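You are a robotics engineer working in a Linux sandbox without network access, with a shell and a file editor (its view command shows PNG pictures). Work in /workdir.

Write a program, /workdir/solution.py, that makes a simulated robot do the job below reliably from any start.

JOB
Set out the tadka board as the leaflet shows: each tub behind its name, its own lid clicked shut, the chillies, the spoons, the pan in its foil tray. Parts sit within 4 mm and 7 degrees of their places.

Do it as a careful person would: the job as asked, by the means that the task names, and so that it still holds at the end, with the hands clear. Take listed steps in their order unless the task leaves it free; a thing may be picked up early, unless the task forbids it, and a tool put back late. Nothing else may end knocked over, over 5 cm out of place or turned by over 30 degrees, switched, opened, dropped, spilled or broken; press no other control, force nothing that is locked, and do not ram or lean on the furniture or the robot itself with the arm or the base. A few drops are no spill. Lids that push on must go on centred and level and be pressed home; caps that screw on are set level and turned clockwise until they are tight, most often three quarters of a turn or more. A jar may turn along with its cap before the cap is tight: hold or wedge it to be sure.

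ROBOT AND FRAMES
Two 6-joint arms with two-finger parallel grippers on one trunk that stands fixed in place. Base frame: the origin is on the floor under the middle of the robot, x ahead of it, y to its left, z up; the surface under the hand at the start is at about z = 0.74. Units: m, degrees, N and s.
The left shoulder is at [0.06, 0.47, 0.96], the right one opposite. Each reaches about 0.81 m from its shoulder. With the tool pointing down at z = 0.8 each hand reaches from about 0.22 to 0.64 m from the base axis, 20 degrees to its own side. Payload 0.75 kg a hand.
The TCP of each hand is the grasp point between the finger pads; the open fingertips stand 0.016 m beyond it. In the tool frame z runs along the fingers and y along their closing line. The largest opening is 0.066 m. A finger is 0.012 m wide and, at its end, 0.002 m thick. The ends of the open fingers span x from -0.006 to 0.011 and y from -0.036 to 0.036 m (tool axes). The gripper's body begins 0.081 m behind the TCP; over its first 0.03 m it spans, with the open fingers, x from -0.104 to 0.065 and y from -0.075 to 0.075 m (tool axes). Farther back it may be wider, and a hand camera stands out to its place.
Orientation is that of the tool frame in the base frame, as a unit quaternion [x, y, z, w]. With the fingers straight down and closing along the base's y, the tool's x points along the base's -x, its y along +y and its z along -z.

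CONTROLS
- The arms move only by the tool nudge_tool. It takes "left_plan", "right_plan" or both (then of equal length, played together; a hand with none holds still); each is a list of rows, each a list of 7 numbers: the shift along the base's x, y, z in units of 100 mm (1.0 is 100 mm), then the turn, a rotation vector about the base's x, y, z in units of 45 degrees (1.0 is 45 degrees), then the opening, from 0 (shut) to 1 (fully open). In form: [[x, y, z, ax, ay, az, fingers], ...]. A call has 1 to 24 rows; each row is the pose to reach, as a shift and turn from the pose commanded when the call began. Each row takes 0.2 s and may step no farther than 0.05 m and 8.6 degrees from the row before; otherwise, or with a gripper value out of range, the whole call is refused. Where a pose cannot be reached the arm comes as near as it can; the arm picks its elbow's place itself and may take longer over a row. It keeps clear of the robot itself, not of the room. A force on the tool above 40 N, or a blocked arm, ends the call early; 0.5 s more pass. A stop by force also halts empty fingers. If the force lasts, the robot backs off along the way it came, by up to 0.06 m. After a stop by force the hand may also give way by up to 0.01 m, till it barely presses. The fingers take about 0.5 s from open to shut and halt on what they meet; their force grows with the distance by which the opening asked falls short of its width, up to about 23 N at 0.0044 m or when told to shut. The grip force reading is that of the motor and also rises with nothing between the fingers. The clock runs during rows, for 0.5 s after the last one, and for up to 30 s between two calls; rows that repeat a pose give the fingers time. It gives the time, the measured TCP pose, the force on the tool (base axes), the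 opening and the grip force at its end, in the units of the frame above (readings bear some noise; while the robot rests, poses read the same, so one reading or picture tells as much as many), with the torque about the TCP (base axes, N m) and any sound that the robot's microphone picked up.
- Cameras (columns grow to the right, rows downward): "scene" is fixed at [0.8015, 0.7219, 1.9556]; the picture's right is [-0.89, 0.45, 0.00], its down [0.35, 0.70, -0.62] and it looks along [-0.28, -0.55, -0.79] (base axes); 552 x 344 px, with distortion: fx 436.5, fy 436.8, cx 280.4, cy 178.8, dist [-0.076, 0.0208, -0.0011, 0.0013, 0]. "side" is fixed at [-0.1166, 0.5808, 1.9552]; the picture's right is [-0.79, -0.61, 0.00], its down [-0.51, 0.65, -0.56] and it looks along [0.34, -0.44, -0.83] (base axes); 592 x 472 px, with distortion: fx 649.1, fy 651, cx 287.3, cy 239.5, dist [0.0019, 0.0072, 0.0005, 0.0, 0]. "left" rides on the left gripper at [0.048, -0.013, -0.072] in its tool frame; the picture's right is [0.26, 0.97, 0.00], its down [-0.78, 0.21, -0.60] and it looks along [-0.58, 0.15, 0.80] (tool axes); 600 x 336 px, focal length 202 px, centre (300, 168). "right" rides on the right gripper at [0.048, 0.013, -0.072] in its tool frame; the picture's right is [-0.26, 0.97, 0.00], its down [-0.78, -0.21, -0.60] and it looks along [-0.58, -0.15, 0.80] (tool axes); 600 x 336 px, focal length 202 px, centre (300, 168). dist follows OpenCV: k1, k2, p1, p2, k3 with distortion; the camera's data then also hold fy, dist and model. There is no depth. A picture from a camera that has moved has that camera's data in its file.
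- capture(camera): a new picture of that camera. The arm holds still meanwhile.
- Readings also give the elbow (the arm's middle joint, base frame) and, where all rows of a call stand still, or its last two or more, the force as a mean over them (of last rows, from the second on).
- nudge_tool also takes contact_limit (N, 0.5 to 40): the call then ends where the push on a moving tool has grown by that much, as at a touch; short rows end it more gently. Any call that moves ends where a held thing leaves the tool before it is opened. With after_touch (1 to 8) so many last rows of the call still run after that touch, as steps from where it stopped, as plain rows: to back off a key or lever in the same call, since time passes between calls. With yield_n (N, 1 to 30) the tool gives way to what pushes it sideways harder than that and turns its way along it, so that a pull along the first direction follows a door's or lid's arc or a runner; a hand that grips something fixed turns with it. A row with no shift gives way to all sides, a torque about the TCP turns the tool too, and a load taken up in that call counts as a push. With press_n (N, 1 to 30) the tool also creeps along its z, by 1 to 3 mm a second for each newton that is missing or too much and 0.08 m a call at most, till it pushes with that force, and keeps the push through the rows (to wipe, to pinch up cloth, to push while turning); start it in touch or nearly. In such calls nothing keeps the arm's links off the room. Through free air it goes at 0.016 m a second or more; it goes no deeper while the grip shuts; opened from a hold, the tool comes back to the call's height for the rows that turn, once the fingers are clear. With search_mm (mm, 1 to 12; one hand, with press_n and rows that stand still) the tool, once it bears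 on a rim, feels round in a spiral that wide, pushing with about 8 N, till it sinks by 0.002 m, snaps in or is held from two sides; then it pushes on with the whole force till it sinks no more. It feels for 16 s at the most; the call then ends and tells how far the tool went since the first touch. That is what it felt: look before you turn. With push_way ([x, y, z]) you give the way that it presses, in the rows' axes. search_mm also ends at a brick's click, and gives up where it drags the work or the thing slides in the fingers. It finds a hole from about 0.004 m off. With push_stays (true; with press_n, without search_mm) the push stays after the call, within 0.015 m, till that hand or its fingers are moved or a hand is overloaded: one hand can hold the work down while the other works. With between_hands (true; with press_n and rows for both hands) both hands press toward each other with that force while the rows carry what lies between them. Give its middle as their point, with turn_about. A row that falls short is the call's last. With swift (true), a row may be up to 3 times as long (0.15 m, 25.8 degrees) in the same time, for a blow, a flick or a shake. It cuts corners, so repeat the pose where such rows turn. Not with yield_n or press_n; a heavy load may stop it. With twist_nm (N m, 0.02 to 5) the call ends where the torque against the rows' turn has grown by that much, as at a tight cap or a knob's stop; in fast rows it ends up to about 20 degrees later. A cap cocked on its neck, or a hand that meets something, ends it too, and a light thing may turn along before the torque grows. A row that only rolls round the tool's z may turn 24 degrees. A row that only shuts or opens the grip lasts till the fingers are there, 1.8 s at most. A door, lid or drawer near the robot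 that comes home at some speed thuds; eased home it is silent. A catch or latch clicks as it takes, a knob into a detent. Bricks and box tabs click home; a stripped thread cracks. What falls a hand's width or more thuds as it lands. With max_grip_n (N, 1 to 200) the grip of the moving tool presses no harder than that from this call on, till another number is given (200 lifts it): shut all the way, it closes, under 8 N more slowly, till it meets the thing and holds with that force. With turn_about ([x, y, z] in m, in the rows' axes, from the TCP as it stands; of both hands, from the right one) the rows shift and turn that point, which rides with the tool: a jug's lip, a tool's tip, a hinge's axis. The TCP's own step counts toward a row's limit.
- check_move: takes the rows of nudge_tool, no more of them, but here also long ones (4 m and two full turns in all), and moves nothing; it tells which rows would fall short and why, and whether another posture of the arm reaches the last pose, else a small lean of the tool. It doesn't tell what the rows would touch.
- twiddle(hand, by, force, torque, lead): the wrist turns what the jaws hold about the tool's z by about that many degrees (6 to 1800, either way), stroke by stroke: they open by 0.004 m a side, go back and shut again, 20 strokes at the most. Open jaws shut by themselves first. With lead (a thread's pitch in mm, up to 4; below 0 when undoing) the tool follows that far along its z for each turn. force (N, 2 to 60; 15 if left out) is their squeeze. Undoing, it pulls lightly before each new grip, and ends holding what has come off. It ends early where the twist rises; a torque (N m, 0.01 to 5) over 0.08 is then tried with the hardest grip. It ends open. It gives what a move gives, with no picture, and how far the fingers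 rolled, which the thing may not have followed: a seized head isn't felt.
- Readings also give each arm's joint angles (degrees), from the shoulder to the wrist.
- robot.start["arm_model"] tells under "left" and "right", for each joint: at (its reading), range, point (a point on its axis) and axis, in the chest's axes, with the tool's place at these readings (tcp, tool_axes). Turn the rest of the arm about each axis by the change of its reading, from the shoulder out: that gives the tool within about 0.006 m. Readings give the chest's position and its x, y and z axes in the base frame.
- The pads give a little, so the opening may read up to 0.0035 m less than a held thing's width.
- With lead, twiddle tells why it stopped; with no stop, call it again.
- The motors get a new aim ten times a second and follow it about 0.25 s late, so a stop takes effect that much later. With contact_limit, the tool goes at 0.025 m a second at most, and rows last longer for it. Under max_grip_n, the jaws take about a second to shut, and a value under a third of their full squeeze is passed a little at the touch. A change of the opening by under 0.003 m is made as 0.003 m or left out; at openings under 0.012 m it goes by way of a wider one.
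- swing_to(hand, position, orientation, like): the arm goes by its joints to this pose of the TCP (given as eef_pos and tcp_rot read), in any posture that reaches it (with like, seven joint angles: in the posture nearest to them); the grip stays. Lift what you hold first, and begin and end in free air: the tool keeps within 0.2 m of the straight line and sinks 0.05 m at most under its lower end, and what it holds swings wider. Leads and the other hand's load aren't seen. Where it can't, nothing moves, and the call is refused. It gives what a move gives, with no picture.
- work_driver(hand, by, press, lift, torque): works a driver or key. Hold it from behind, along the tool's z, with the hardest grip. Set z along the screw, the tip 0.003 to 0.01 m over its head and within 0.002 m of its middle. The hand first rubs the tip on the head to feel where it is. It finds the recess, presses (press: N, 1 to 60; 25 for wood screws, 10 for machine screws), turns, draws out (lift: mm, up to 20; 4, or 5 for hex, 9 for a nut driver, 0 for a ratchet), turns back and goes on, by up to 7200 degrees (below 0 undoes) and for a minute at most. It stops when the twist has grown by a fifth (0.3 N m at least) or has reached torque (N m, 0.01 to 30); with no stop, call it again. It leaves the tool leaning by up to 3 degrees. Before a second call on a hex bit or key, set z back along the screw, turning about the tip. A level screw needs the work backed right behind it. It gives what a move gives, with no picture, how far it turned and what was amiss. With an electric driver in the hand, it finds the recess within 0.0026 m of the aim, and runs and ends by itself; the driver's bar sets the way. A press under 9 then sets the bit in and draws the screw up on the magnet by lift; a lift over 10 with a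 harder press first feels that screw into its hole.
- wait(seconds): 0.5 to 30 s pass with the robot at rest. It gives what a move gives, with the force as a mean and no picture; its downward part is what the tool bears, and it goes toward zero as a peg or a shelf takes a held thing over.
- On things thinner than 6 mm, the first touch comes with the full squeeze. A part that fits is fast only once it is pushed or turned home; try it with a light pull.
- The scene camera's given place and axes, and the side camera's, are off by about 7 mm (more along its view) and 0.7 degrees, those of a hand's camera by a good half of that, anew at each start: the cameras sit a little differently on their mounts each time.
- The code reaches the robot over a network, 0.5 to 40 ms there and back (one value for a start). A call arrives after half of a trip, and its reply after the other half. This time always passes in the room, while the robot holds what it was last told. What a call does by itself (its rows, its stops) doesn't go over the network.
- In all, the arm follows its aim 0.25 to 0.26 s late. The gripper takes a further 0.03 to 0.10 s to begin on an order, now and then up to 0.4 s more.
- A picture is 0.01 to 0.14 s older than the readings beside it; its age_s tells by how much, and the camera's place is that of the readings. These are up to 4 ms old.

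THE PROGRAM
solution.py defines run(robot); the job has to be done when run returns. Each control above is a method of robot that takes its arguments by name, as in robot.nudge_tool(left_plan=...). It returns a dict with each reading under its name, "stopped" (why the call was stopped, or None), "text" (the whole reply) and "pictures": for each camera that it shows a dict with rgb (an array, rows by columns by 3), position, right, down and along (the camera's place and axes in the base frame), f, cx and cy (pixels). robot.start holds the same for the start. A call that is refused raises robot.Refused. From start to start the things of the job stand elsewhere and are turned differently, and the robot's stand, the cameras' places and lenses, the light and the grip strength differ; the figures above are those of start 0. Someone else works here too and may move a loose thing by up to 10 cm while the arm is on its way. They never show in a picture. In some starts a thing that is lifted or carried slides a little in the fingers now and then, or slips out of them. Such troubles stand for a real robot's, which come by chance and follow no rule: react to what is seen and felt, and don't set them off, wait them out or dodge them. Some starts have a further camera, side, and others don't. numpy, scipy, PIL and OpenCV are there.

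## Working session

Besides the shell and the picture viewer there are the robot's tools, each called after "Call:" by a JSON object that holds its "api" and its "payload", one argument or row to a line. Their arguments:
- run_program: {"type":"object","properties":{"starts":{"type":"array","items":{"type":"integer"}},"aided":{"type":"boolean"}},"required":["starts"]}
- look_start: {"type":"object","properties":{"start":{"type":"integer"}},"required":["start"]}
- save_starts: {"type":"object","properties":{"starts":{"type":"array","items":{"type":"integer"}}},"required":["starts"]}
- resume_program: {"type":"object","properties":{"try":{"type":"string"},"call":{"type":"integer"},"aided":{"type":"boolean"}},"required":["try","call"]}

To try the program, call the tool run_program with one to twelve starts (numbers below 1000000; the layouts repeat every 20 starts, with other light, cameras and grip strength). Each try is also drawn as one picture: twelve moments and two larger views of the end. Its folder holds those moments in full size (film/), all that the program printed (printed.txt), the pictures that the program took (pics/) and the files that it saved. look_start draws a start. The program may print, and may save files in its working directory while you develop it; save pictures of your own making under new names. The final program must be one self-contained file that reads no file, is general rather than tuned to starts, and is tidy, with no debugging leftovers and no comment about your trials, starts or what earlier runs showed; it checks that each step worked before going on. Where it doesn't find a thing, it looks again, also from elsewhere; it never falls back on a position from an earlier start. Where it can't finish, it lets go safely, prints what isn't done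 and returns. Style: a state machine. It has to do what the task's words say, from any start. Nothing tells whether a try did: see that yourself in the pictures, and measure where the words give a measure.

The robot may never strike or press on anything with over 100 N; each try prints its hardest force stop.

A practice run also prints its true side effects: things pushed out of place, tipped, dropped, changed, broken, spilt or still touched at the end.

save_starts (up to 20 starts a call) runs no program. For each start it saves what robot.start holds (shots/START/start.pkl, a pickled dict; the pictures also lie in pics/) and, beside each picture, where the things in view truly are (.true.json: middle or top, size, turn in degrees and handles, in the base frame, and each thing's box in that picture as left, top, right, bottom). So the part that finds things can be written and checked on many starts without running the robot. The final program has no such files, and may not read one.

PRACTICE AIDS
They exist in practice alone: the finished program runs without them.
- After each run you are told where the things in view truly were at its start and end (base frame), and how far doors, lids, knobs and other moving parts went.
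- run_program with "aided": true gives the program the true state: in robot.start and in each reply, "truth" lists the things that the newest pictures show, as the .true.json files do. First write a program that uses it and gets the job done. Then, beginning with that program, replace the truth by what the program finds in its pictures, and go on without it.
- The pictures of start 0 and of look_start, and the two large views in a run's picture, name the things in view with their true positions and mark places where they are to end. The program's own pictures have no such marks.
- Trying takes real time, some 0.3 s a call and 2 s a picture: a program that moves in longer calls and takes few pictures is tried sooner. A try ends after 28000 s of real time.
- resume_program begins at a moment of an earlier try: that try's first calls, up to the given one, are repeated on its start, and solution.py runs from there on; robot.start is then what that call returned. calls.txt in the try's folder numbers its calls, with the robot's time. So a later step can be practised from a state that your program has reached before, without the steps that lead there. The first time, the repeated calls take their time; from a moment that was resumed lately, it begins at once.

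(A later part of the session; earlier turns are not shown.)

```bash
cd /workdir; cat src/26_things.py
```

```text
# ----------------------------------------------------------------------------------------------
# The things. Each has its frame in the middle of its foot, with z up as it stands in its place.
# ----------------------------------------------------------------------------------------------
ALL_ROUND = range(0, 360, 15)
LEANS = (-30, -15, 0, 10, 20, 30, 40)


def rings(*profile, count=48):
    """The cloud of a round body, from pairs of radius and height in mm."""
    around = bearings(np.arange(count) * 2 * math.pi / count)
    return np.vstack([(radius * around + height * UP) * MM for radius, height in profile])


def pod(*stations):
    """A cloud of oval rings across x, from their x, y, half width and half height in mm."""
    angles = np.arange(16) * math.pi / 8
    return np.vstack([np.c_[np.full(16, x), y + wide * np.cos(angles), 6 + high * np.sin(angles)]
                      for x, y, wide, high in stations]) * MM


def solid_round(cloud):
    """The upright cylinder or the box that holds the cloud."""
    low, high = cloud.min(0), cloud.max(0)
    upright = low[2] == 0 and np.hypot(cloud[:, 0], cloud[:, 1]).max() < high[0] + 0.1 * MM
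    return Solid(pose((low + high) / 2 * (1, 1, 0) + low * UP), high - low, upright)


@dataclass
class Grasp:
    """The tool's pose in a thing's frame, and how little that way of taking it is liked."""
    tool: np.ndarray
    cost: float = 0.0


def pinches(point, headings, leans=LEANS, best_lean=15, depth=0.0, cost=0.0):
    """Grasps of a point; lengths are in mm and angles in degrees."""
    return [Grasp(pinch(np.array(point) * MM, heading * DEG, lean * DEG, depth * MM),
                  cost + ((lean - best_lean) / 50) ** 2) for heading in headings for lean in leans]


@dataclass
class Rest:
    """A way to lie: the pose over a point of the support, the yaws to try, and the likely supports."""
    attitude: np.ndarray
    yaws: int
    heights: tuple = (MAT_TOP, TABLE, BOARD_TOP)
    period: float = 2 * math.pi
    hidden: float = -1.0


class Thing:
    """Something to be seen and kept clear of. `place` is its pose, or None while that is unknown."""
    clouds = ()                                 # its convex pieces
    paint, step, spacing = PLAIN, EITHER, 3 * MM
    rests = (Rest(np.eye(4), 1),)
    typical_eye = UP                            # whence its outline is typical
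    grain = 4 * MM                              # the step of a search for it
    leeway = spread([0, 0, 8 * DEG], [4 * MM, 4 * MM, 1.5 * MM])
    least_share = 0.5
    grasps = ()
    seats = ()                                  # ways in which it may sit in its place, in the board's frame
    lookalikes = ()                             # turns, in degrees, that leave most of its outline the same

    def __init__(self, name):
        self.tools = np.array([grasp.tool for grasp in self.grasps])
        self.liking = np.exp([-grasp.cost for grasp in self.grasps])
        self.name, self.place, self.last_seen = name, None, None
        self.body = [solid_round(cloud) for cloud in self.clouds]
        self.points = np.vstack(self.clouds)
        low, high = self.points.min(0), self.points.max(0)
        self.middle, self.reach = (low + high) / 2, norm(high - low) / 2

    @property
    def centre(self):
        return apply(self.place, self.middle)

    def shape(self, eye):
        return Outline(self.paint).silhouette(self.clouds, eye, self.spacing, self.step)

    def accepts(self, fit):
        return fit.matched > self.least_share * (fit.seen + 10) and fit.painted > 0.35

    def solids(self):
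        return [] if self.place is None else [solid.placed(self.place) for solid in self.body]

    def lose(self):
        if self.place is not None:
            self.place, self.last_seen = None, np.r_[self.centre[:2], BOARD_TOP]


class Board(Thing):
    """It is taken by the walls between its holes and its edges."""
    clouds = (lattice((-145, 145), (-130, 130), (-26, 0)), lattice((-135.4, -10.8), (11, 93), (0, 6.2)),
              lattice((-135.3, -10.9), (103, 124.8), (0, 36)))
    rests = (Rest(np.eye(4), 60, (BOARD_TOP,)),)
    grain = 10 * MM
    leeway = spread([3 * DEG, 3 * DEG, 5 * DEG], 10 * MM)
    least_share = 0.6
    grasps = [grasp for point, heading in (((-140.5, -60, -7), 90), ((-73, -126.5, -7), 0),
                                           *(((138.7, y, -7), 90) for y in (-68, 12, 92)),
                                           *(((x, 122.2, -7), 0) for x in (38, 110)))
              for grasp in pinches(point, (heading, heading + 180))]
    gape = 30 * MM

    def shape(self, eye):
        return board_shape(eye)


class Mat(Thing):
    clouds = (lattice((-160, 160), (-125, 125), (0, 9)),)
    rests = (Rest(np.eye(4), 120, (TABLE,), math.pi),)

    def shape(self, eye):
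        return Outline(PALE).rectangle(-0.16, 0.16, -0.125, 0.125, 9 * MM, 8 * MM)


class Holder(Thing):
    clouds = (lattice((-75, 75), (-13, 13), (0, 36)),)
    rests = (Rest(np.eye(4), 60, (MAT_TOP, TABLE), math.pi),)

    def shape(self, eye):
        outline = Outline(PALE).rectangle(-0.075, 0.075, -0.013, 0.013, 36 * MM, self.spacing)
        foot = Outline().rectangle(-0.075, 0.075, -0.013, 0.013, 0, self.spacing)
        facing = ((foot.points - eye) * foot.inward).sum(1) > 0.01
        return outline.add(foot.points[facing], foot.along[facing], foot.inward[facing])


class Part(Thing):
    """A thing that goes on the board: `goal` is its place in the board's frame, `base` what it needs there."""
    girth, gape, squeeze = 0.0, 0.0, 12.0       # its width in the grip, the opening round it, the force
    girth_range = 9 * MM                        # by how much that width differs in a sound grasp
    socket = HOLE_DEPTH                         # how deep it goes into its place
    stuck_above = 5.5 * MM                      # from what height above its place it counts as not in
    drop = -2 * MM                              # how far above its place the hand aims to let go
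    swivels = (0,)                              # by how many degrees the shutting fingers may turn it
    any_yaw = large = False
    tolerance = 2.6 * MM

    def __init__(self, name, goal, base=None):
        super().__init__(name)
        self.goal, self.base = goal, base
        self.load = self.points[::1 + len(self.points) // 70]
        self.done = False

    def take(self, arm):
        arm.set_opening(0.0, rows=2, max_grip_n=self.squeeze)

    def in_grip(self, tool, place, lifted):
        """Guesses at its pose in the fingers that took it at this place, and how far off they may be."""
        if lifted:
            guesses, leeway = [place], spread_along(tool[:3, :3], (1.2, 4, 1.2), (3, 0.6, 3))
        else:
            guesses = [spun(place, turn * DEG, apply(tool, FINGERTIP)) for turn in self.swivels]
            leeway = spread(0.5 * DEG, np.array([2, 2, 0.5]) * MM)
        leeway[2, 2] += (np.ptp(self.swivels) * DEG / 15) ** 2
        return guesses, leeway

    def grasp_liking(self, target):
        """How well each grasp suits the way into its goal."""
        return np.ones(len(self.tools))

    def way_in(self, target):
        """Its poses, as seen from the target, from just above that down into it."""
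        heights = np.linspace(self.socket + 4 * MM, self.drop, 1 + math.ceil((self.socket - self.drop) / (11 * MM)))
        return [pose(height * UP) for height in heights]

    def miss(self, board):
        """How far it is from its goal: sideways, upward and by turn."""
        twist = twist_between(self.goal, inverse(board) @ self.place)
        return norm(twist[3:5]), twist[5], tilt_of(self.place) if self.any_yaw else norm(twist[:3])

    def jammed(self, board):
        return False

    def sits(self, board, strict):
        sideways, upward, turn = self.miss(board)
        return (sideways < (self.tolerance if strict else 3.9 * MM) and abs(upward) < 4 * MM
                and turn < (4.5 if strict else 6.8) * DEG)


class RoundPart(Part):
    typical_eye = np.array([0.13, 0.0, 0.2])
    leeway = spread(0, [4 * MM, 4 * MM, 1.5 * MM])
    any_yaw = True


class Tub(RoundPart):
    """Its label faces -y. `legible` tells whether the last look showed the label."""
    clouds = (rings((18.6, 0), (20.1, 0.7), (20.75, 2.3), (20.75, 47.7)),)
    AROUND = bearings((np.arange(360) + 90.5) * DEG)
    WALL = 20.75 * MM * AROUND + (8 + 0.5 * np.arange(72))[:, None, None] * MM * UP
    step = RISES
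    least_share = 0.42
    grasps = [grasp for heading in ALL_ROUND
              for grasp in pinches((0, 0, 31), [heading], LEANS, 25, 6, wrap((heading - 90) * DEG) ** 2 / 6)]
    girth, gape, squeeze = 41 * MM, 52 * MM, 30.0
    any_yaw = legible = False
    tolerance = 3.5 * MM

    def __init__(self, colour):
        super().__init__(f"{SPICES[colour]} tub", pose((*WELLS[colour], -HOLE_DEPTH)))
        self.colour, self.paint = colour, PAINTS[colour]

    def sits(self, board, strict):
        return super().sits(board, strict) and (self.legible or not strict)

    def pattern(self):
        """How the points of the wall are meant to look: 1 for white, 0 for colour or ink."""
        ink = np.zeros((90, 600), np.uint8)
        cv2.putText(ink, SPICES[self.colour].upper(), (10, 70), cv2.FONT_HERSHEY_SIMPLEX, 2, 255, 8)
        x, y, wide, high = cv2.boundingRect(ink)
        half = round(32 * high / wide)
        name = cv2.resize(ink[y:y + high, x:x + wide], (100, 2 * half), interpolation=cv2.INTER_AREA)
        pattern = np.full(self.WALL.shape[:2], float(self.colour == "white"))
        pattern[21:51, 123:237] = 1
        pattern[36 - half:36 + half, 130:230] -= name[::-1] / 255
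        return pattern

    def label_scores(self, place, view, solids):
        """For each degree of turn, how much the view speaks for the label lying there, or against it."""
        def soften(image, wide, high):
            return gaussian_filter(image, (2 * high, 2.76 * wide), mode=("nearest", "wrap"))

        wall, pattern = apply(place, self.WALL), self.pattern()
        sight = view.eye - wall[36]
        facing = (unit(sight) * (self.AROUND @ place[:3, :3].T)).sum(1)
        pixel, squarest = norm(sight[0]) / view.focal / MM, max(0.2, facing.max())
        weights = view.sees(wall.reshape(-1, 3), solids, 0.0).reshape(pattern.shape)
        weights = weights * np.maximum(0, facing - 0.3 * squarest) * 0.18 / max(pixel, 0.5) ** 2
        level = np.log(view.sample(view.rgb, view.project(wall)).min(2) + 14)
        detail = np.clip(level - soften(level * weights, 4, 4) / (soften(weights, 4, 4) + 1e-8), -0.6, 0.6)
        model = 0.55 * (soften(pattern, 0.7 * pixel, 0.7 * pixel / squarest) - soften(pattern, 4, 4))
        gains, costs = np.fft.rfft(2 * weights * detail), np.fft.rfft(weights)
        shapes, sizes = np.fft.rfft(model).conj(), np.fft.rfft(model ** 2).conj()
        return np.max([np.fft.irfft((gains * np.roll(shapes, rise, 0) - costs * np.roll(sizes, rise, 0)).sum(0))
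                       for rise in range(-6, 7, 2)], 0)

    def label_turn(self, place, views, solids):
        """By how much the tub is turned from this place; an unseen label lies where the views don't reach."""
        scores = sum((self.label_scores(place, view, solids) for view in views), np.zeros(360))
        self.legible = scores.max() > 0.7
        if not self.legible:
            scores = gaussian_filter(scores, 25, mode="wrap") + 0.7 * (np.arange(360) == 0)
        return wrap(scores.argmax() * DEG)


class Lid(RoundPart):
    HEIGHT = 12.8 * MM
    SEAT = 38.3 * MM
    clouds = (rings((23.7, 0), (23.7, 11.6), (23.3, 12.4), (22.5, 12.8)),)
    step, spacing = RISES, 2.5 * MM
    grasps = pinches((0, 0, 5.5), ALL_ROUND)
    girth, gape, squeeze = 46.5 * MM, 58 * MM, 30.0
    socket, stuck_above, drop = 9.5 * MM, 3.8 * MM, -1 * MM

    def __init__(self, tub):
        super().__init__(f"{tub.colour} lid", raised(tub.goal, self.SEAT), tub)
        self.paint, self.shut = tub.paint, False

    def sits(self, board, strict):
        """Till it is shut it has some play on its tub."""
        sideways, upward, tilt = self.miss(board)
        return sideways < 12 * MM if self.shut else sideways < 4.8 * MM and abs(upward) < 4 * MM and tilt < 8 * DEG


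class Chilli(Part):
    """Its tip points along +x. Where there is little room it is taken askew, and may turn in the grip."""
    clouds = (pod((-29.5, 3.4, 1.8, 1.7), (-28, 3.1, 5, 3.8), (-19, 1.1, 7.3, 4.8)),
              pod((-21, 1.2, 6.7, 4.5), (-12, 0.2, 9.6, 5.2), (-6, -0.5, 8.1, 5.2), (-1, -0.7, 5.8, 5)),
              pod((-3, -0.7, 5.8, 5), (8, -0.2, 8, 5), (18, 0.9, 5.3, 4.1), (30, 2.8, 0.9, 0.4)))
    paint, step, spacing = PAINTS["maroon"], RISES, 2.2 * MM
    rests = (Rest(np.eye(4), 24),)
    swivels = range(-54, 55, 9)
    grasps = [grasp for skew in (0, -12, 12, -24, 24, -36, 36)
              for grasp in pinches((-10, 0, 5), (skew, 180 + skew), cost=math.sqrt(abs(skew) / 25))]
    girth, gape, squeeze = 18.2 * MM, 36 * MM, 4.0
    socket, drop = TRAY_TOP - TRAY_FLOOR + 1 * MM, 3.5 * MM

    def __init__(self, name, groove):
        super().__init__(name, pose((groove, GROOVE_Y, TRAY_FLOOR), rot_z(math.pi / 2)))


class Spoon(Part):
    """Its hollow faces -y. It is taken by the edges of its handle, with the fingers leaning clear of its bowl."""
    spacing = 2.2 * MM
    typical_eye = np.array([0.0, -1.0, 0.1])
    leeway = spread([1.5 * DEG, 1.5 * DEG, 5 * DEG], [4 * MM, 4 * MM, 1.5 * MM])
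    grasps = (pinches((0, 0, 47), [90], (31, 33), 45, 2, 0.3) + pinches((0, 0, 53), [90], (37, 41, 45, 55, 65), 45, 4)
              + pinches((0, 0, 66), [90], (47, 55, 65, 80, 95, 110, 125), 45, 4, 0.15))
    girth, gape, squeeze = 10 * MM, 19 * MM, 30.0
    girth_range = 1.7 * MM
    socket, drop = RAIL_TOP - SLOT_FLOOR, -1 * MM
    tolerance = 3.5 * MM

    def __init__(self, name, slot, length, radius, depth):
        self.bowl = pose((0, -0.7 * MM, (length - radius) * MM), rot_x(-math.pi / 2))
        self.radius = radius * MM
        cap = rings(*[(radius * math.cos(a), depth * math.sin(a)) for a in np.arange(5) * 21 * DEG], count=24)
        handle = [lattice((-half, half), (-1, 1), [z])
                  for half, z in ((5.8, 0), (6, 33), (4.2, length - 2 * radius + 1))]
        self.clouds = (np.vstack(handle), apply(self.bowl, cap))
        standing = Rest(pose((0, 0, 4 * MM), rot_z(math.pi)), 6, (MAT_TOP,), math.pi, hidden=36 * MM)
        face_up = pose((0, 0, 1 * MM), rot_x(math.atan2(depth - 1.7, length - radius) - math.pi / 2))
        face_down = pose((0, 0, 1.7 * MM), rot_z(math.pi) @ rot_x(math.pi / 2))
        self.rests = (standing, *(Rest(shifted(attitude, [0, -self.bowl[2, 3], 0]), 48)
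                                  for attitude in (face_up, face_down)))
        super().__init__(name, pose((slot, SLOT_Y, SLOT_FLOOR)))
        self.body[1] = Solid(self.bowl, np.array([2 * radius, 2 * radius, depth]) * MM, True)

    def shape(self, eye):
        count = round(5 * self.radius / self.spacing) if eye[1] < 0 else 0
        hollow = Outline(Paint(contrast=0.08)).arc((0, 0, 0), self.radius, count, FALLS).placed(self.bowl)
        return hollow.silhouette(self.clouds, eye, self.spacing)

    def miss(self, board):
        """Its turn about the handle is left to the slot."""
        sideways, upward, turn = super().miss(board)
        return sideways, upward, tilt_of(self.place) if turn < 20 * DEG else turn


class Foil(RoundPart):
    """It is taken by a facet of its wall, gently. It fits its recess so tightly that it jams at a slant
    on its way in. So it is set down with a chosen side low, and that side is then poked from within."""
    clouds = (rings((60.5, 0), (60.5, 27)),)
    grasps = [Grasp(spun(grasp.tool, turn * DEG, np.zeros(3)), grasp.cost)
              for turn in np.arange(16) * 22.5 for grasp in pinches((59, 0, 16.5), (-90, 90), best_lean=25)]
    girth, gape, squeeze, drop = 2.8 * MM, 24 * MM, 5.0, 1 * MM
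    FACET_WIDTH, FACET_STEP = 3.35 * MM, 7.5 * DEG
    LOW_SIDE = 225 * DEG
    POKES = LOW_SIDE + np.radians([0, 30, 0, 25, 10])
    large = True
    tolerance = 3.3 * MM

    def __init__(self):
        super().__init__("foil tray", pose((*FOIL_SEAT, -HOLE_DEPTH)))
        self.seats = [self.goal, raised(self.goal, 10 * MM)]
        self.seats += [self.goal @ self.dipped(low, tilt, shift, 0) for low in np.arange(8) * 45 * DEG
                       for tilt, shift in ((6, 0), (10, -10))]

    @staticmethod
    def dipped(side, tilt, shift, height):
        """Its pose with the edge on one side lowest, at this height and this far beyond its place."""
        low = bearings(side)
        return twisted(np.eye(4), np.r_[np.cross(UP, low) * tilt * DEG, (low * shift + UP * height) * MM], 0.06 * low)

    def take(self, arm):
        arm.nip(self.squeeze)

    def in_grip(self, tool, place, lifted):
        """It droops, and it swings sideways as its wall lines up with the fingers."""
        tip = apply(tool, FINGERTIP)
        near = unit(tip - place[:3, 3] - place[:3, 2] * ((tip - place[:3, 3]) @ place[:3, 2]))
        along = np.cross(place[:3, 2], near)
        guesses = [twisted(place, np.r_[-along * droop * DEG, along * swing * MM], tip)
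                   for droop in (0, 3, 6) for swing in (-5, 0, 5)]
        return guesses, spread_along(np.array([near, along, place[:3, 2]]).T, (3, 3, 0.01), (1.2, 3, 2.5))

    def grasp_liking(self, target):
        """It is best held at the side that is to be low, and else close to that."""
        sides = unit(self.tools[:, :2] @ np.r_[FINGERTIP, 1]) @ target[:2, :2].T
        off = np.abs(wrap(np.arctan2(sides[:, 1], sides[:, 0]) - self.LOW_SIDE))
        return np.exp(-off / (35 * DEG)) * (off < 50 * DEG)

    def way_in(self, target):
        if norm(target[:3, 3] - self.goal[:3, 3]) > 1 * MM:
            return super().way_in(target)
        return [self.dipped(self.LOW_SIDE - yaw_of(target), 5, -4, height) for height in (24, 10, self.drop / MM)]

    def poke(self, side, skew, tries):
        """The shut fingers' poses above the wall's foot, before it and against it, in the board's frame.
        The lower they push, the better it works, so they go a little nearer to the floor at each try."""
        out = bearings(side)
        rotation = from_rotvec(np.cross(out, UP) * (14 * DEG + abs(skew) / 3)) @ tool_rotation(side + math.pi + skew, 0)
        height = max(4.8, 7.5 - 0.7 * tries) + 6 * (1 - math.cos(side - self.LOW_SIDE)) + abs(skew) / (35 * DEG)
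        return np.array([self.goal @ pose((radius * out + level * UP) * MM, rotation) @ pose(-FINGER_EDGES[1])
                         for radius, level in ((46, 24), (51, height), (58.7, height))])

    def sits(self, board, strict):
        _, upward, tilt = self.miss(board)
        return super().sits(board, strict) and upward + 0.06 * tilt < (5.5 if strict else 7.5) * MM

    def jammed(self, board):
        """Tells whether its low side is in the recess, where it can be poked."""
        place = inverse(board @ self.goal) @ self.place
        return norm(place[:2, 3]) < 12 * MM and apply(place, 0.06 * bearings(self.LOW_SIDE))[2] < 5.5 * MM

    def shape(self, eye):
        outline = Outline(PALE).arc((0, 0, 27.6 * MM), 60.2 * MM, 96)
        toward = math.atan2(eye[1], eye[0])
        outline.arc((0, 0, 5.5 * MM), 59 * MM, 30, middle=toward + math.pi, span=2.4)
        if math.hypot(eye[0], eye[1]) > 0.08:
            outline.arc((0, 0, 0), 59.6 * MM, 16, middle=toward, span=1.3)
        return outline


class Pan(Part):
    """Its handle points along +x."""
    clouds = (rings((47, 0), (53, 8), (53, 37)),
              np.vstack([lattice((70, 146), (-8.2, 8.2), (31, 43)), lattice((70, 146), (-10.2, 10.2), (33, 41))]))
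    rests = (Rest(np.eye(4), 36),)
    lookalikes = range(8, 360, 8)
    grain = 6 * MM
    grasps = pinches((80, 0, 35), (0, 180), depth=3)
    girth, gape, squeeze = 21.5 * MM, 36 * MM, 30.0
    socket = 27 * MM
    large = True
    tolerance = 2.3 * MM

    def __init__(self, foil):
        super().__init__("pan", raised(foil.goal, 4.5 * MM) @ pose(rotation=rot_z(-math.pi / 2)), foil)

    def shape(self, eye):
        rim = Outline().arc((0, 0, 36.7 * MM), 50.4 * MM, 90, FALLS)
        return rim.silhouette(self.clouds[1:], eye, self.spacing, FALLS)
```

```bash
cd /workdir; cat src/30_arm.py
```

```text
# ----------------------------------------------------------------------------------------------
# The arms: where they truly are, and how to bring their soft joints to a pose.
# ----------------------------------------------------------------------------------------------
def kalman(covariance, jacobian, miss, noise):
    """The correction of a filter's state for one measurement, and the covariance after it."""
    gain = np.linalg.solve(jacobian @ covariance @ jacobian.T + noise, jacobian @ covariance).T
    keep = np.eye(len(covariance)) - gain @ jacobian
    return gain @ miss, keep @ covariance @ keep.T + gain @ noise @ gain.T


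def lever(offset):
    """Carries a twist over to a point that lies this offset away."""
    matrix = np.eye(6)
    matrix[3:, :3] = np.cross(np.eye(3), offset).T
    return matrix


def read_tool(hand, reply):
    return pose(reply[hand + "_eef_pos"], Rotation.from_quat(reply[hand + "_tcp_rot"]).as_matrix())


def read_camera(picture):
    axes = np.array([picture["right"], picture["down"], picture["along"]]).T
    return pose(picture["position"], Rotation.from_matrix(axes).as_matrix())


class Calibration:
    """Learns the errors of joint readings, arm bases and camera mounts, and where the board lies."""
    FIRST = {"left": 0, "right": 18}
    BOARD = slice(36, 39)

    def __init__(self, start):
        self.mounts = {hand: inverse(read_tool(hand, start)) @ read_camera(start["pictures"][hand])
                       for hand in SIDES}
        self.state = np.zeros(39)
        joints = np.array([0.9, 0.7, 0.7, 2.8, 1.0, 1.5]) * DEG
        base = np.r_[[0.3 * DEG] * 3, [1.5 * MM] * 3]
        mount = np.r_[[0.4 * DEG] * 3, 4 * MM, 4 * MM, 7 * MM]
        self.covariance = np.diag(np.r_[joints, base, mount, joints, base, mount, 1, 1, 1] ** 2)
        self.loosen_board(0.0)

    def errors(self, hand):
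        """The joint offsets, the base's twist and the mount's twist."""
        return self.state[self.FIRST[hand]:][:18].reshape(3, 6)

    @property
    def board(self):
        x, y, yaw = self.state[self.BOARD]
        return pose([x, y, BOARD_TOP], rot_z(yaw))

    def loosen_board(self, shift, place=None):
        """Keeps what was learnt so far, but allows that the board has moved by about this much."""
        if place is not None:
            self.state[self.BOARD] = place[0, 3], place[1, 3], yaw_of(place)
        self.covariance[self.BOARD, self.BOARD] += np.diag([shift, shift, shift / 0.15]) ** 2
        self.prior, self.information, self.sightings = self.state.copy(), np.linalg.inv(self.covariance), []

    def base(self, hand):
        return twisted(np.eye(4), self.errors(hand)[1], shoulder(hand))

    def tool(self, hand, q):
        return self.base(hand) @ forward(hand, q + self.errors(hand)[0])[0]

    def joints(self, hand, tool):
        return joints_for(hand, inverse(self.base(hand)) @ tool) - self.errors(hand)[0]

    def mount(self, hand):
        return twisted(self.mounts[hand], self.errors(hand)[2], self.mounts[hand][:3, 3])

    def camera(self, hand, q):
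        return self.tool(hand, q) @ self.mount(hand)

    def camera_jacobian(self, hand, q, mount_only=False):
        tool, joints = forward(hand, q + self.errors(hand)[0])
        eye = self.camera(hand, q)[:3, 3]
        jacobian = np.zeros((6, len(self.state)))
        block = jacobian[:, self.FIRST[hand]:][:, :18]
        block[:, 12:] = np.kron(np.eye(2), tool[:3, :3])
        if not mount_only:
            block[:, :6] = lever(eye - tool[:3, 3]) @ joints
            block[:, 6:12] = lever(eye - shoulder(hand))
            jacobian[:, self.BOARD] = -lever(eye - self.board[:3, 3])[:, [3, 4, 2]]
        return jacobian

    def doubt(self, hand, q):
        """The covariance of the camera's twist against the board."""
        jacobian = self.camera_jacobian(hand, q)
        return jacobian @ self.covariance @ jacobian.T

    def learn(self, view, fit, mount_only=False):
        """Takes in the board, or the hand's own fingers, as fitted in a view."""
        hand, q, carry = view.hand, view.q, lever(view.eye - fit.centre)
        noise = 2 * carry @ fit.covariance @ carry.T + spread(0.08 * DEG, 0.3 * MM)
        if not mount_only:
            miss = twist_between(self.camera(hand, q), self.board @ inverse(fit.place) @ view.camera)
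            if miss @ np.linalg.solve(self.doubt(hand, q) + noise, miss) > 60:
                self.loosen_board(norm(miss[3:]) + 0.15 * norm(miss[:3]))
        else:
            turn = np.kron(np.eye(2), self.tool(hand, q)[:3, :3])
            noise = turn @ noise @ turn.T
        self.sightings.append((hand, q, mount_only, inverse(fit.place) @ view.camera, np.linalg.inv(noise)))
        for round_ in range(3):
            normal, pull = self.information.copy(), self.information @ (self.prior - self.state)
            for hand, q, mount_only, camera, information in self.sightings:
                landmark = self.tool(hand, q) if mount_only else self.board
                miss = twist_between(self.camera(hand, q), landmark @ camera)
                trust = 1 / max(1.0, miss @ information @ miss / 20) if round_ else 1.0
                jacobian = self.camera_jacobian(hand, q, mount_only)
                normal += trust * jacobian.T @ information @ jacobian
                pull += trust * jacobian.T @ information @ miss
            self.covariance = np.linalg.inv(normal)
            self.state = self.state + self.covariance @ pull


class Servo:
    """Tracks the pose that an arm is told to hold, and how far each joint sags and trails behind it."""
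    SAG = np.array([0.0, -1.0, -0.5, 0.0, 0.25, 0.0]) * DEG
    PLAY = np.array([0.1, 0.76, 0.47, 0.15, 0.2, 0.11]) * DEG
    STILL = 0.1 * DEG
    STIFFNESS = np.array([43.0, 265.0, 227.0, 10.0, 37.0, 10.0])

    def __init__(self, hand, q):
        self.hand = hand
        self.sag, self.play = self.SAG.copy(), self.PLAY.copy()
        self.aim = forward(hand, q + self.sag)[0]
        self.covariance = np.diag(np.r_[[0.7 * DEG] * 3, [4 * MM] * 3, 0.5 * self.PLAY, 0.2 * self.PLAY] ** 2)

    def aim_for(self, q, change):
        """What to ask for so that the joints, moving by `change`, come to rest at q."""
        return forward(self.hand, q + self.sag + self.play * np.clip(change / self.STILL, -1, 1))[0]

    def bend(self, q, push):
        """How far the joints give when the tool pushes with this force."""
        return push @ forward(self.hand, q)[1][3:] / self.STIFFNESS

    def loosen(self, sag=0.0, aim=0.0):
        self.covariance += np.diag(np.r_[np.zeros(3), [aim] * 3, sag * self.PLAY, np.zeros(6)] ** 2)

    def lose_track(self, q):
        self.aim = forward(self.hand, q + self.sag)[0]
        self.loosen(aim=6 * MM)

    def learn(self, q, change, travel):
        """Takes in where the joints came to rest in free air after a last move by `change`."""
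        self.loosen(sag=0.05 + 0.7 * math.sqrt(travel))
        lag = joints_for(self.hand, self.aim) - q - self.sag
        moved = np.abs(change) > 1.5 * self.STILL
        way = np.where(moved, np.sign(change), np.sign(lag))
        taut = moved | (np.abs(lag) > self.play)
        if np.abs(lag).max() > 4 * DEG:
            self.lose_track(q)
            return
        if not taut.any():
            return
        per_twist = np.linalg.pinv(forward(self.hand, q)[1], 0.01)
        noise = per_twist @ spread(0.14 * DEG, 0.5 * MM) @ per_twist.T + np.eye(6) * (0.03 * DEG) ** 2
        jacobian = np.c_[-per_twist[:, :3] @ self.aim[:3, :3], -per_twist[:, 3:], np.eye(6), np.diag(way)]
        step, self.covariance = kalman(self.covariance, jacobian[taut], (lag - way * self.play)[taut],
                                       noise[np.ix_(taut, taut)])
        self.aim = pose(self.aim[:3, 3] + step[3:6], self.aim[:3, :3] @ from_rotvec(step[:3]))
        self.sag = self.sag + step[6:12]
        self.play = np.clip(self.play + step[12:], 0.4 * self.PLAY, 2 * self.PLAY)


def heading_of(hand, tool):
    """The tool's heading, counted so that the wrist needn't pass its stop between two headings."""
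    x, y, _ = tool[:3, 3] - shoulder(hand)
    outward = math.atan2(y, x)
    return outward + wrap(yaw_of(tool[:3, :3] @ rot_y(math.pi)) - outward)


def between(hand, first, second, share):
    """A pose on the straight way between two, with heading and lean changing evenly."""
    headings = [heading_of(hand, tool) for tool in (first, second)]
    leans = [pose(tool[:3, 3], rot_z(-heading) @ tool[:3, :3]) for tool, heading in zip((first, second), headings)]
    middle = blend(*leans, share)
    return pose(middle[:3, 3], rot_z(headings[0] + share * (headings[1] - headings[0])) @ middle[:3, :3])


def steps_along(hand, corners, stride):
    """Poses along the corners, at most a stride apart, that set out and arrive gently."""
    lengths = []
    for first, second in zip(corners, corners[1:]):
        turn = abs(heading_of(hand, second) - heading_of(hand, first))
        turn += abs(tilt_of(second) - tilt_of(first))
        twist = twist_between(first, second)
        lengths.append(max(norm(twist[3:]) / stride, max(turn, norm(twist[:3])) / min(6 * DEG, 5 * stride)))
    steps = []
    for first, second, length in zip(corners, corners[1:], lengths):
        count = math.ceil(length + 1) if length > 1 else 1
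        pace = np.minimum(1.0, 0.5 * np.minimum(np.arange(count) + 1, count - np.arange(count)))
        steps += [between(hand, first, second, share) for share in np.cumsum(pace) / pace.sum()]
    return steps


class Setback(Exception):
    """A step has not worked."""


class Slip(Setback):
    """The held thing has shifted in the fingers, or left them."""


class Arm:
    """One arm, moved in true coordinates."""

    def __init__(self, robot, hand, calibration):
        self.robot, self.hand, self.calibration = robot, hand, calibration
        self.clicked = False
        self.read(robot.start)
        self.servo = Servo(hand, self.q)
        self.opening = self.width

    def read(self, reply):
        side = -SIDES[self.hand]
        angles = np.radians(reply[self.hand + "_joint angles"])[[0, 1, 3, 4, 5, 6]] * [side, 1, 1, side, 1, side]
        tool, jacobian = forward(self.hand, angles)
        weights = np.r_[[0.7] * 3, [12.0] * 3]
        jacobian, miss = jacobian * weights[:, None], twist_between(tool, read_tool(self.hand, reply)) * weights
        self.q = angles + np.linalg.solve(jacobian.T @ jacobian + np.eye(6), jacobian.T @ miss)
        self.width, self.grip = reply[self.hand + "_gripper_width"], reply[self.hand + "_grip_force"]
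        self.reply = reply
        self.clicked |= any(sound in str(reply.get("heard")) for sound in ("snap", "click"))

    @property
    def tool(self):
        return self.calibration.tool(self.hand, self.q)

    def joints(self, tools):
        return self.calibration.joints(self.hand, np.asarray(tools))

    def can_follow(self, tools):
        joints = self.joints(tools)
        return slack(joints).min() > 0 and np.abs(np.diff(joints, axis=0)).max(initial=0) < 40 * DEG

    def aims_along(self, tools, push=NO_PUSH):
        joints = np.vstack([self.q, self.joints(tools)])
        changes = np.diff(joints, axis=0)
        for k in range(1, len(changes)):
            changes[k] += 0.7 * np.clip(changes[k - 1], -self.servo.STILL, self.servo.STILL)
        return [self.servo.aim_for(q + self.servo.bend(q, push), change)
                for q, change in zip(joints[1:], changes)], changes[-1]

    def rows(self, aims):
        share = min(1.0, self.opening / FULL_OPENING)
        twists = [twist_between(self.servo.aim, aim) for aim in aims]
        return [np.r_[twist[3:] / 0.1, twist[:3] / (45 * DEG), share].tolist() for twist in twists]

    def send(self, aims, **options):
        """Plays the aims in as many calls as they need."""
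        spaced = [self.servo.aim]
        for aim in aims:
            last, twist = spaced[-1], twist_between(spaced[-1], aim)
            count = 1 + int(max(norm(twist[:3]) / (8.4 * DEG), norm(twist[3:]) / 0.048))
            spaced += [blend(last, aim, (k + 1) / count) for k in range(count)]
        del spaced[0]
        while spaced:
            count = min(24, len(spaced))
            while norm(to_rotvec(spaced[count - 1][:3, :3] @ self.servo.aim[:3, :3].T)) > 140 * DEG:
                count -= 1
            batch, spaced = spaced[:count], spaced[count:]
            self.read(self.robot.nudge_tool(**{self.hand + "_plan": self.rows(batch)}, **options))
            self.servo.aim = batch[-1]
            self.check_reply()

    def check_reply(self):
        why = self.reply["stopped"] or "out of reach" * ("out of reach" in self.reply["text"])
        if why:
            self.servo.lose_track(self.q)
            raise (Slip if "left the tool" in why else Setback)(why)

    def move(self, *corners, stride=0.03, free=True, push=NO_PUSH):
        """Goes along straight lines through the corners. Unless `free`, the tool may touch things."""
        before, tools = self.q, steps_along(self.hand, [self.tool, *corners], stride)
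        aims, change = self.aims_along(tools, push)
        self.send(aims)
        if free:
            if len(tools) <= 2:
                change = (self.q - before) * ((self.q - before) * change > 0)
            self.servo.learn(self.q, change, np.abs(self.q - before).max())

    def settle(self, target, sideways=0.7 * MM, height=1.2 * MM, tries=4):
        """Corrects the tool till it rests at the target, and tells whether it does."""
        for left in range(tries, -1, -1):
            miss = twist_between(self.tool, target)
            if norm(miss[3:5]) < sideways and abs(miss[5]) < height and norm(miss[:3]) < 0.7 * DEG + sideways / 0.13:
                return True
            if left:
                self.move(target)
        return False

    def push_down(self, contact, force):
        """Presses straight down with about this force where the tool, at the pose `contact`, is borne."""
        q = self.joints(contact)
        bend = self.servo.bend(q, -force * UP)
        aim = self.servo.aim_for(q + bend, bend)
        self.send([blend(self.servo.aim, aim, 0.5), aim])

    def relax(self):
        """Asks for the pose that the tool has, so that it stops pushing on what it touches."""
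        self.send([self.servo.aim_for(self.q, np.zeros(6))])

    def within_reach(self, tool):
        """The pose, or one close by and no lower that is clear of the joints' stops and of the stretched arm."""
        steps = np.vstack([np.eye(6), -np.eye(6)[:5]]) * np.repeat([2 * DEG, 6 * MM], 3)
        for _ in range(10):
            if slack(self.joints(tool)) < LEAST_SLACK:
                tool = max((twisted(tool, step, tool[:3, 3]) for step in steps), key=lambda to: slack(self.joints(to)))
        return tool

    def limber_up(self):
        if slack(self.q) < LEAST_SLACK / 2:
            self.send([self.servo.aim_for(self.joints(self.within_reach(self.tool)), np.zeros(6))])

    def swing_home(self):
        """Goes back by its joints to where it stood at first."""
        home = {name: self.robot.start[f"{self.hand}_{reading}"] for name, reading in
                (("position", "eef_pos"), ("orientation", "tcp_rot"), ("like", "joint angles"))}
        self.read(self.robot.swing_to(hand=self.hand, **home))
        self.servo.lose_track(self.q)

    def set_opening(self, opening, rows=1, **options):
        self.opening = opening
        self.send([self.servo.aim] * rows, **options)

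    def nip(self, most):
        """Closes on a thin wall again and again till it is just held. The jaws stop up to a millimetre off
        what is asked, and squeeze with their whole force if the wall stops them much short of that."""
        wall = 4.5 * MM
        for attempt in range(36):
            opening = max(2.4 * MM, wall - (0.15 + 0.012 * attempt) * MM)
            with contextlib.suppress(Slip):
                self.set_opening((12 - attempt % 5) * MM, max_grip_n=200)
                self.set_opening(opening, rows=2)
            if self.grip > max(1.8, 3.0 - 0.06 * attempt):
                break
            wall = (wall + self.width) / 2 if self.grip > 0.8 else min(wall, self.width)
        with contextlib.suppress(Slip):
            self.set_opening(opening, max_grip_n=most)

    def picture(self):
        return self.robot.capture(camera=self.hand)["pictures"][self.hand]

    def view(self, picture, q):
        """A picture that was taken at these joint angles, with the fingers left out."""
        view = View(picture, self.calibration.camera(self.hand, q), self.hand, q)
        cover_fingers(view, self.calibration.tool(self.hand, q), self.width)
        return view

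    def calibrate_mount(self, pictures):
        view, fit = fit_fingers(pictures, self.calibration.mounts[self.hand])
        view.hand, view.q = self.hand, self.q
        if fit.share > 0.6:
            self.calibration.learn(view, fit, mount_only=True)


def move_together(arms, paths):
    """Takes both tools along their paths in step."""
    aims = [arm.aims_along(path)[0] for arm, path in zip(arms, paths)]
    for first in range(0, len(aims[0]), 24):
        batches = [some[first:first + 24] for some in aims]
        reply = arms[0].robot.nudge_tool(**{arm.hand + "_plan": arm.rows(batch) for arm, batch in zip(arms, batches)})
        for arm, batch in zip(arms, batches):
            arm.read(reply)
            arm.servo.aim = batch[-1]
        if reply["stopped"]:
            for arm in arms:
                arm.servo.lose_track(arm.q)
            return
```

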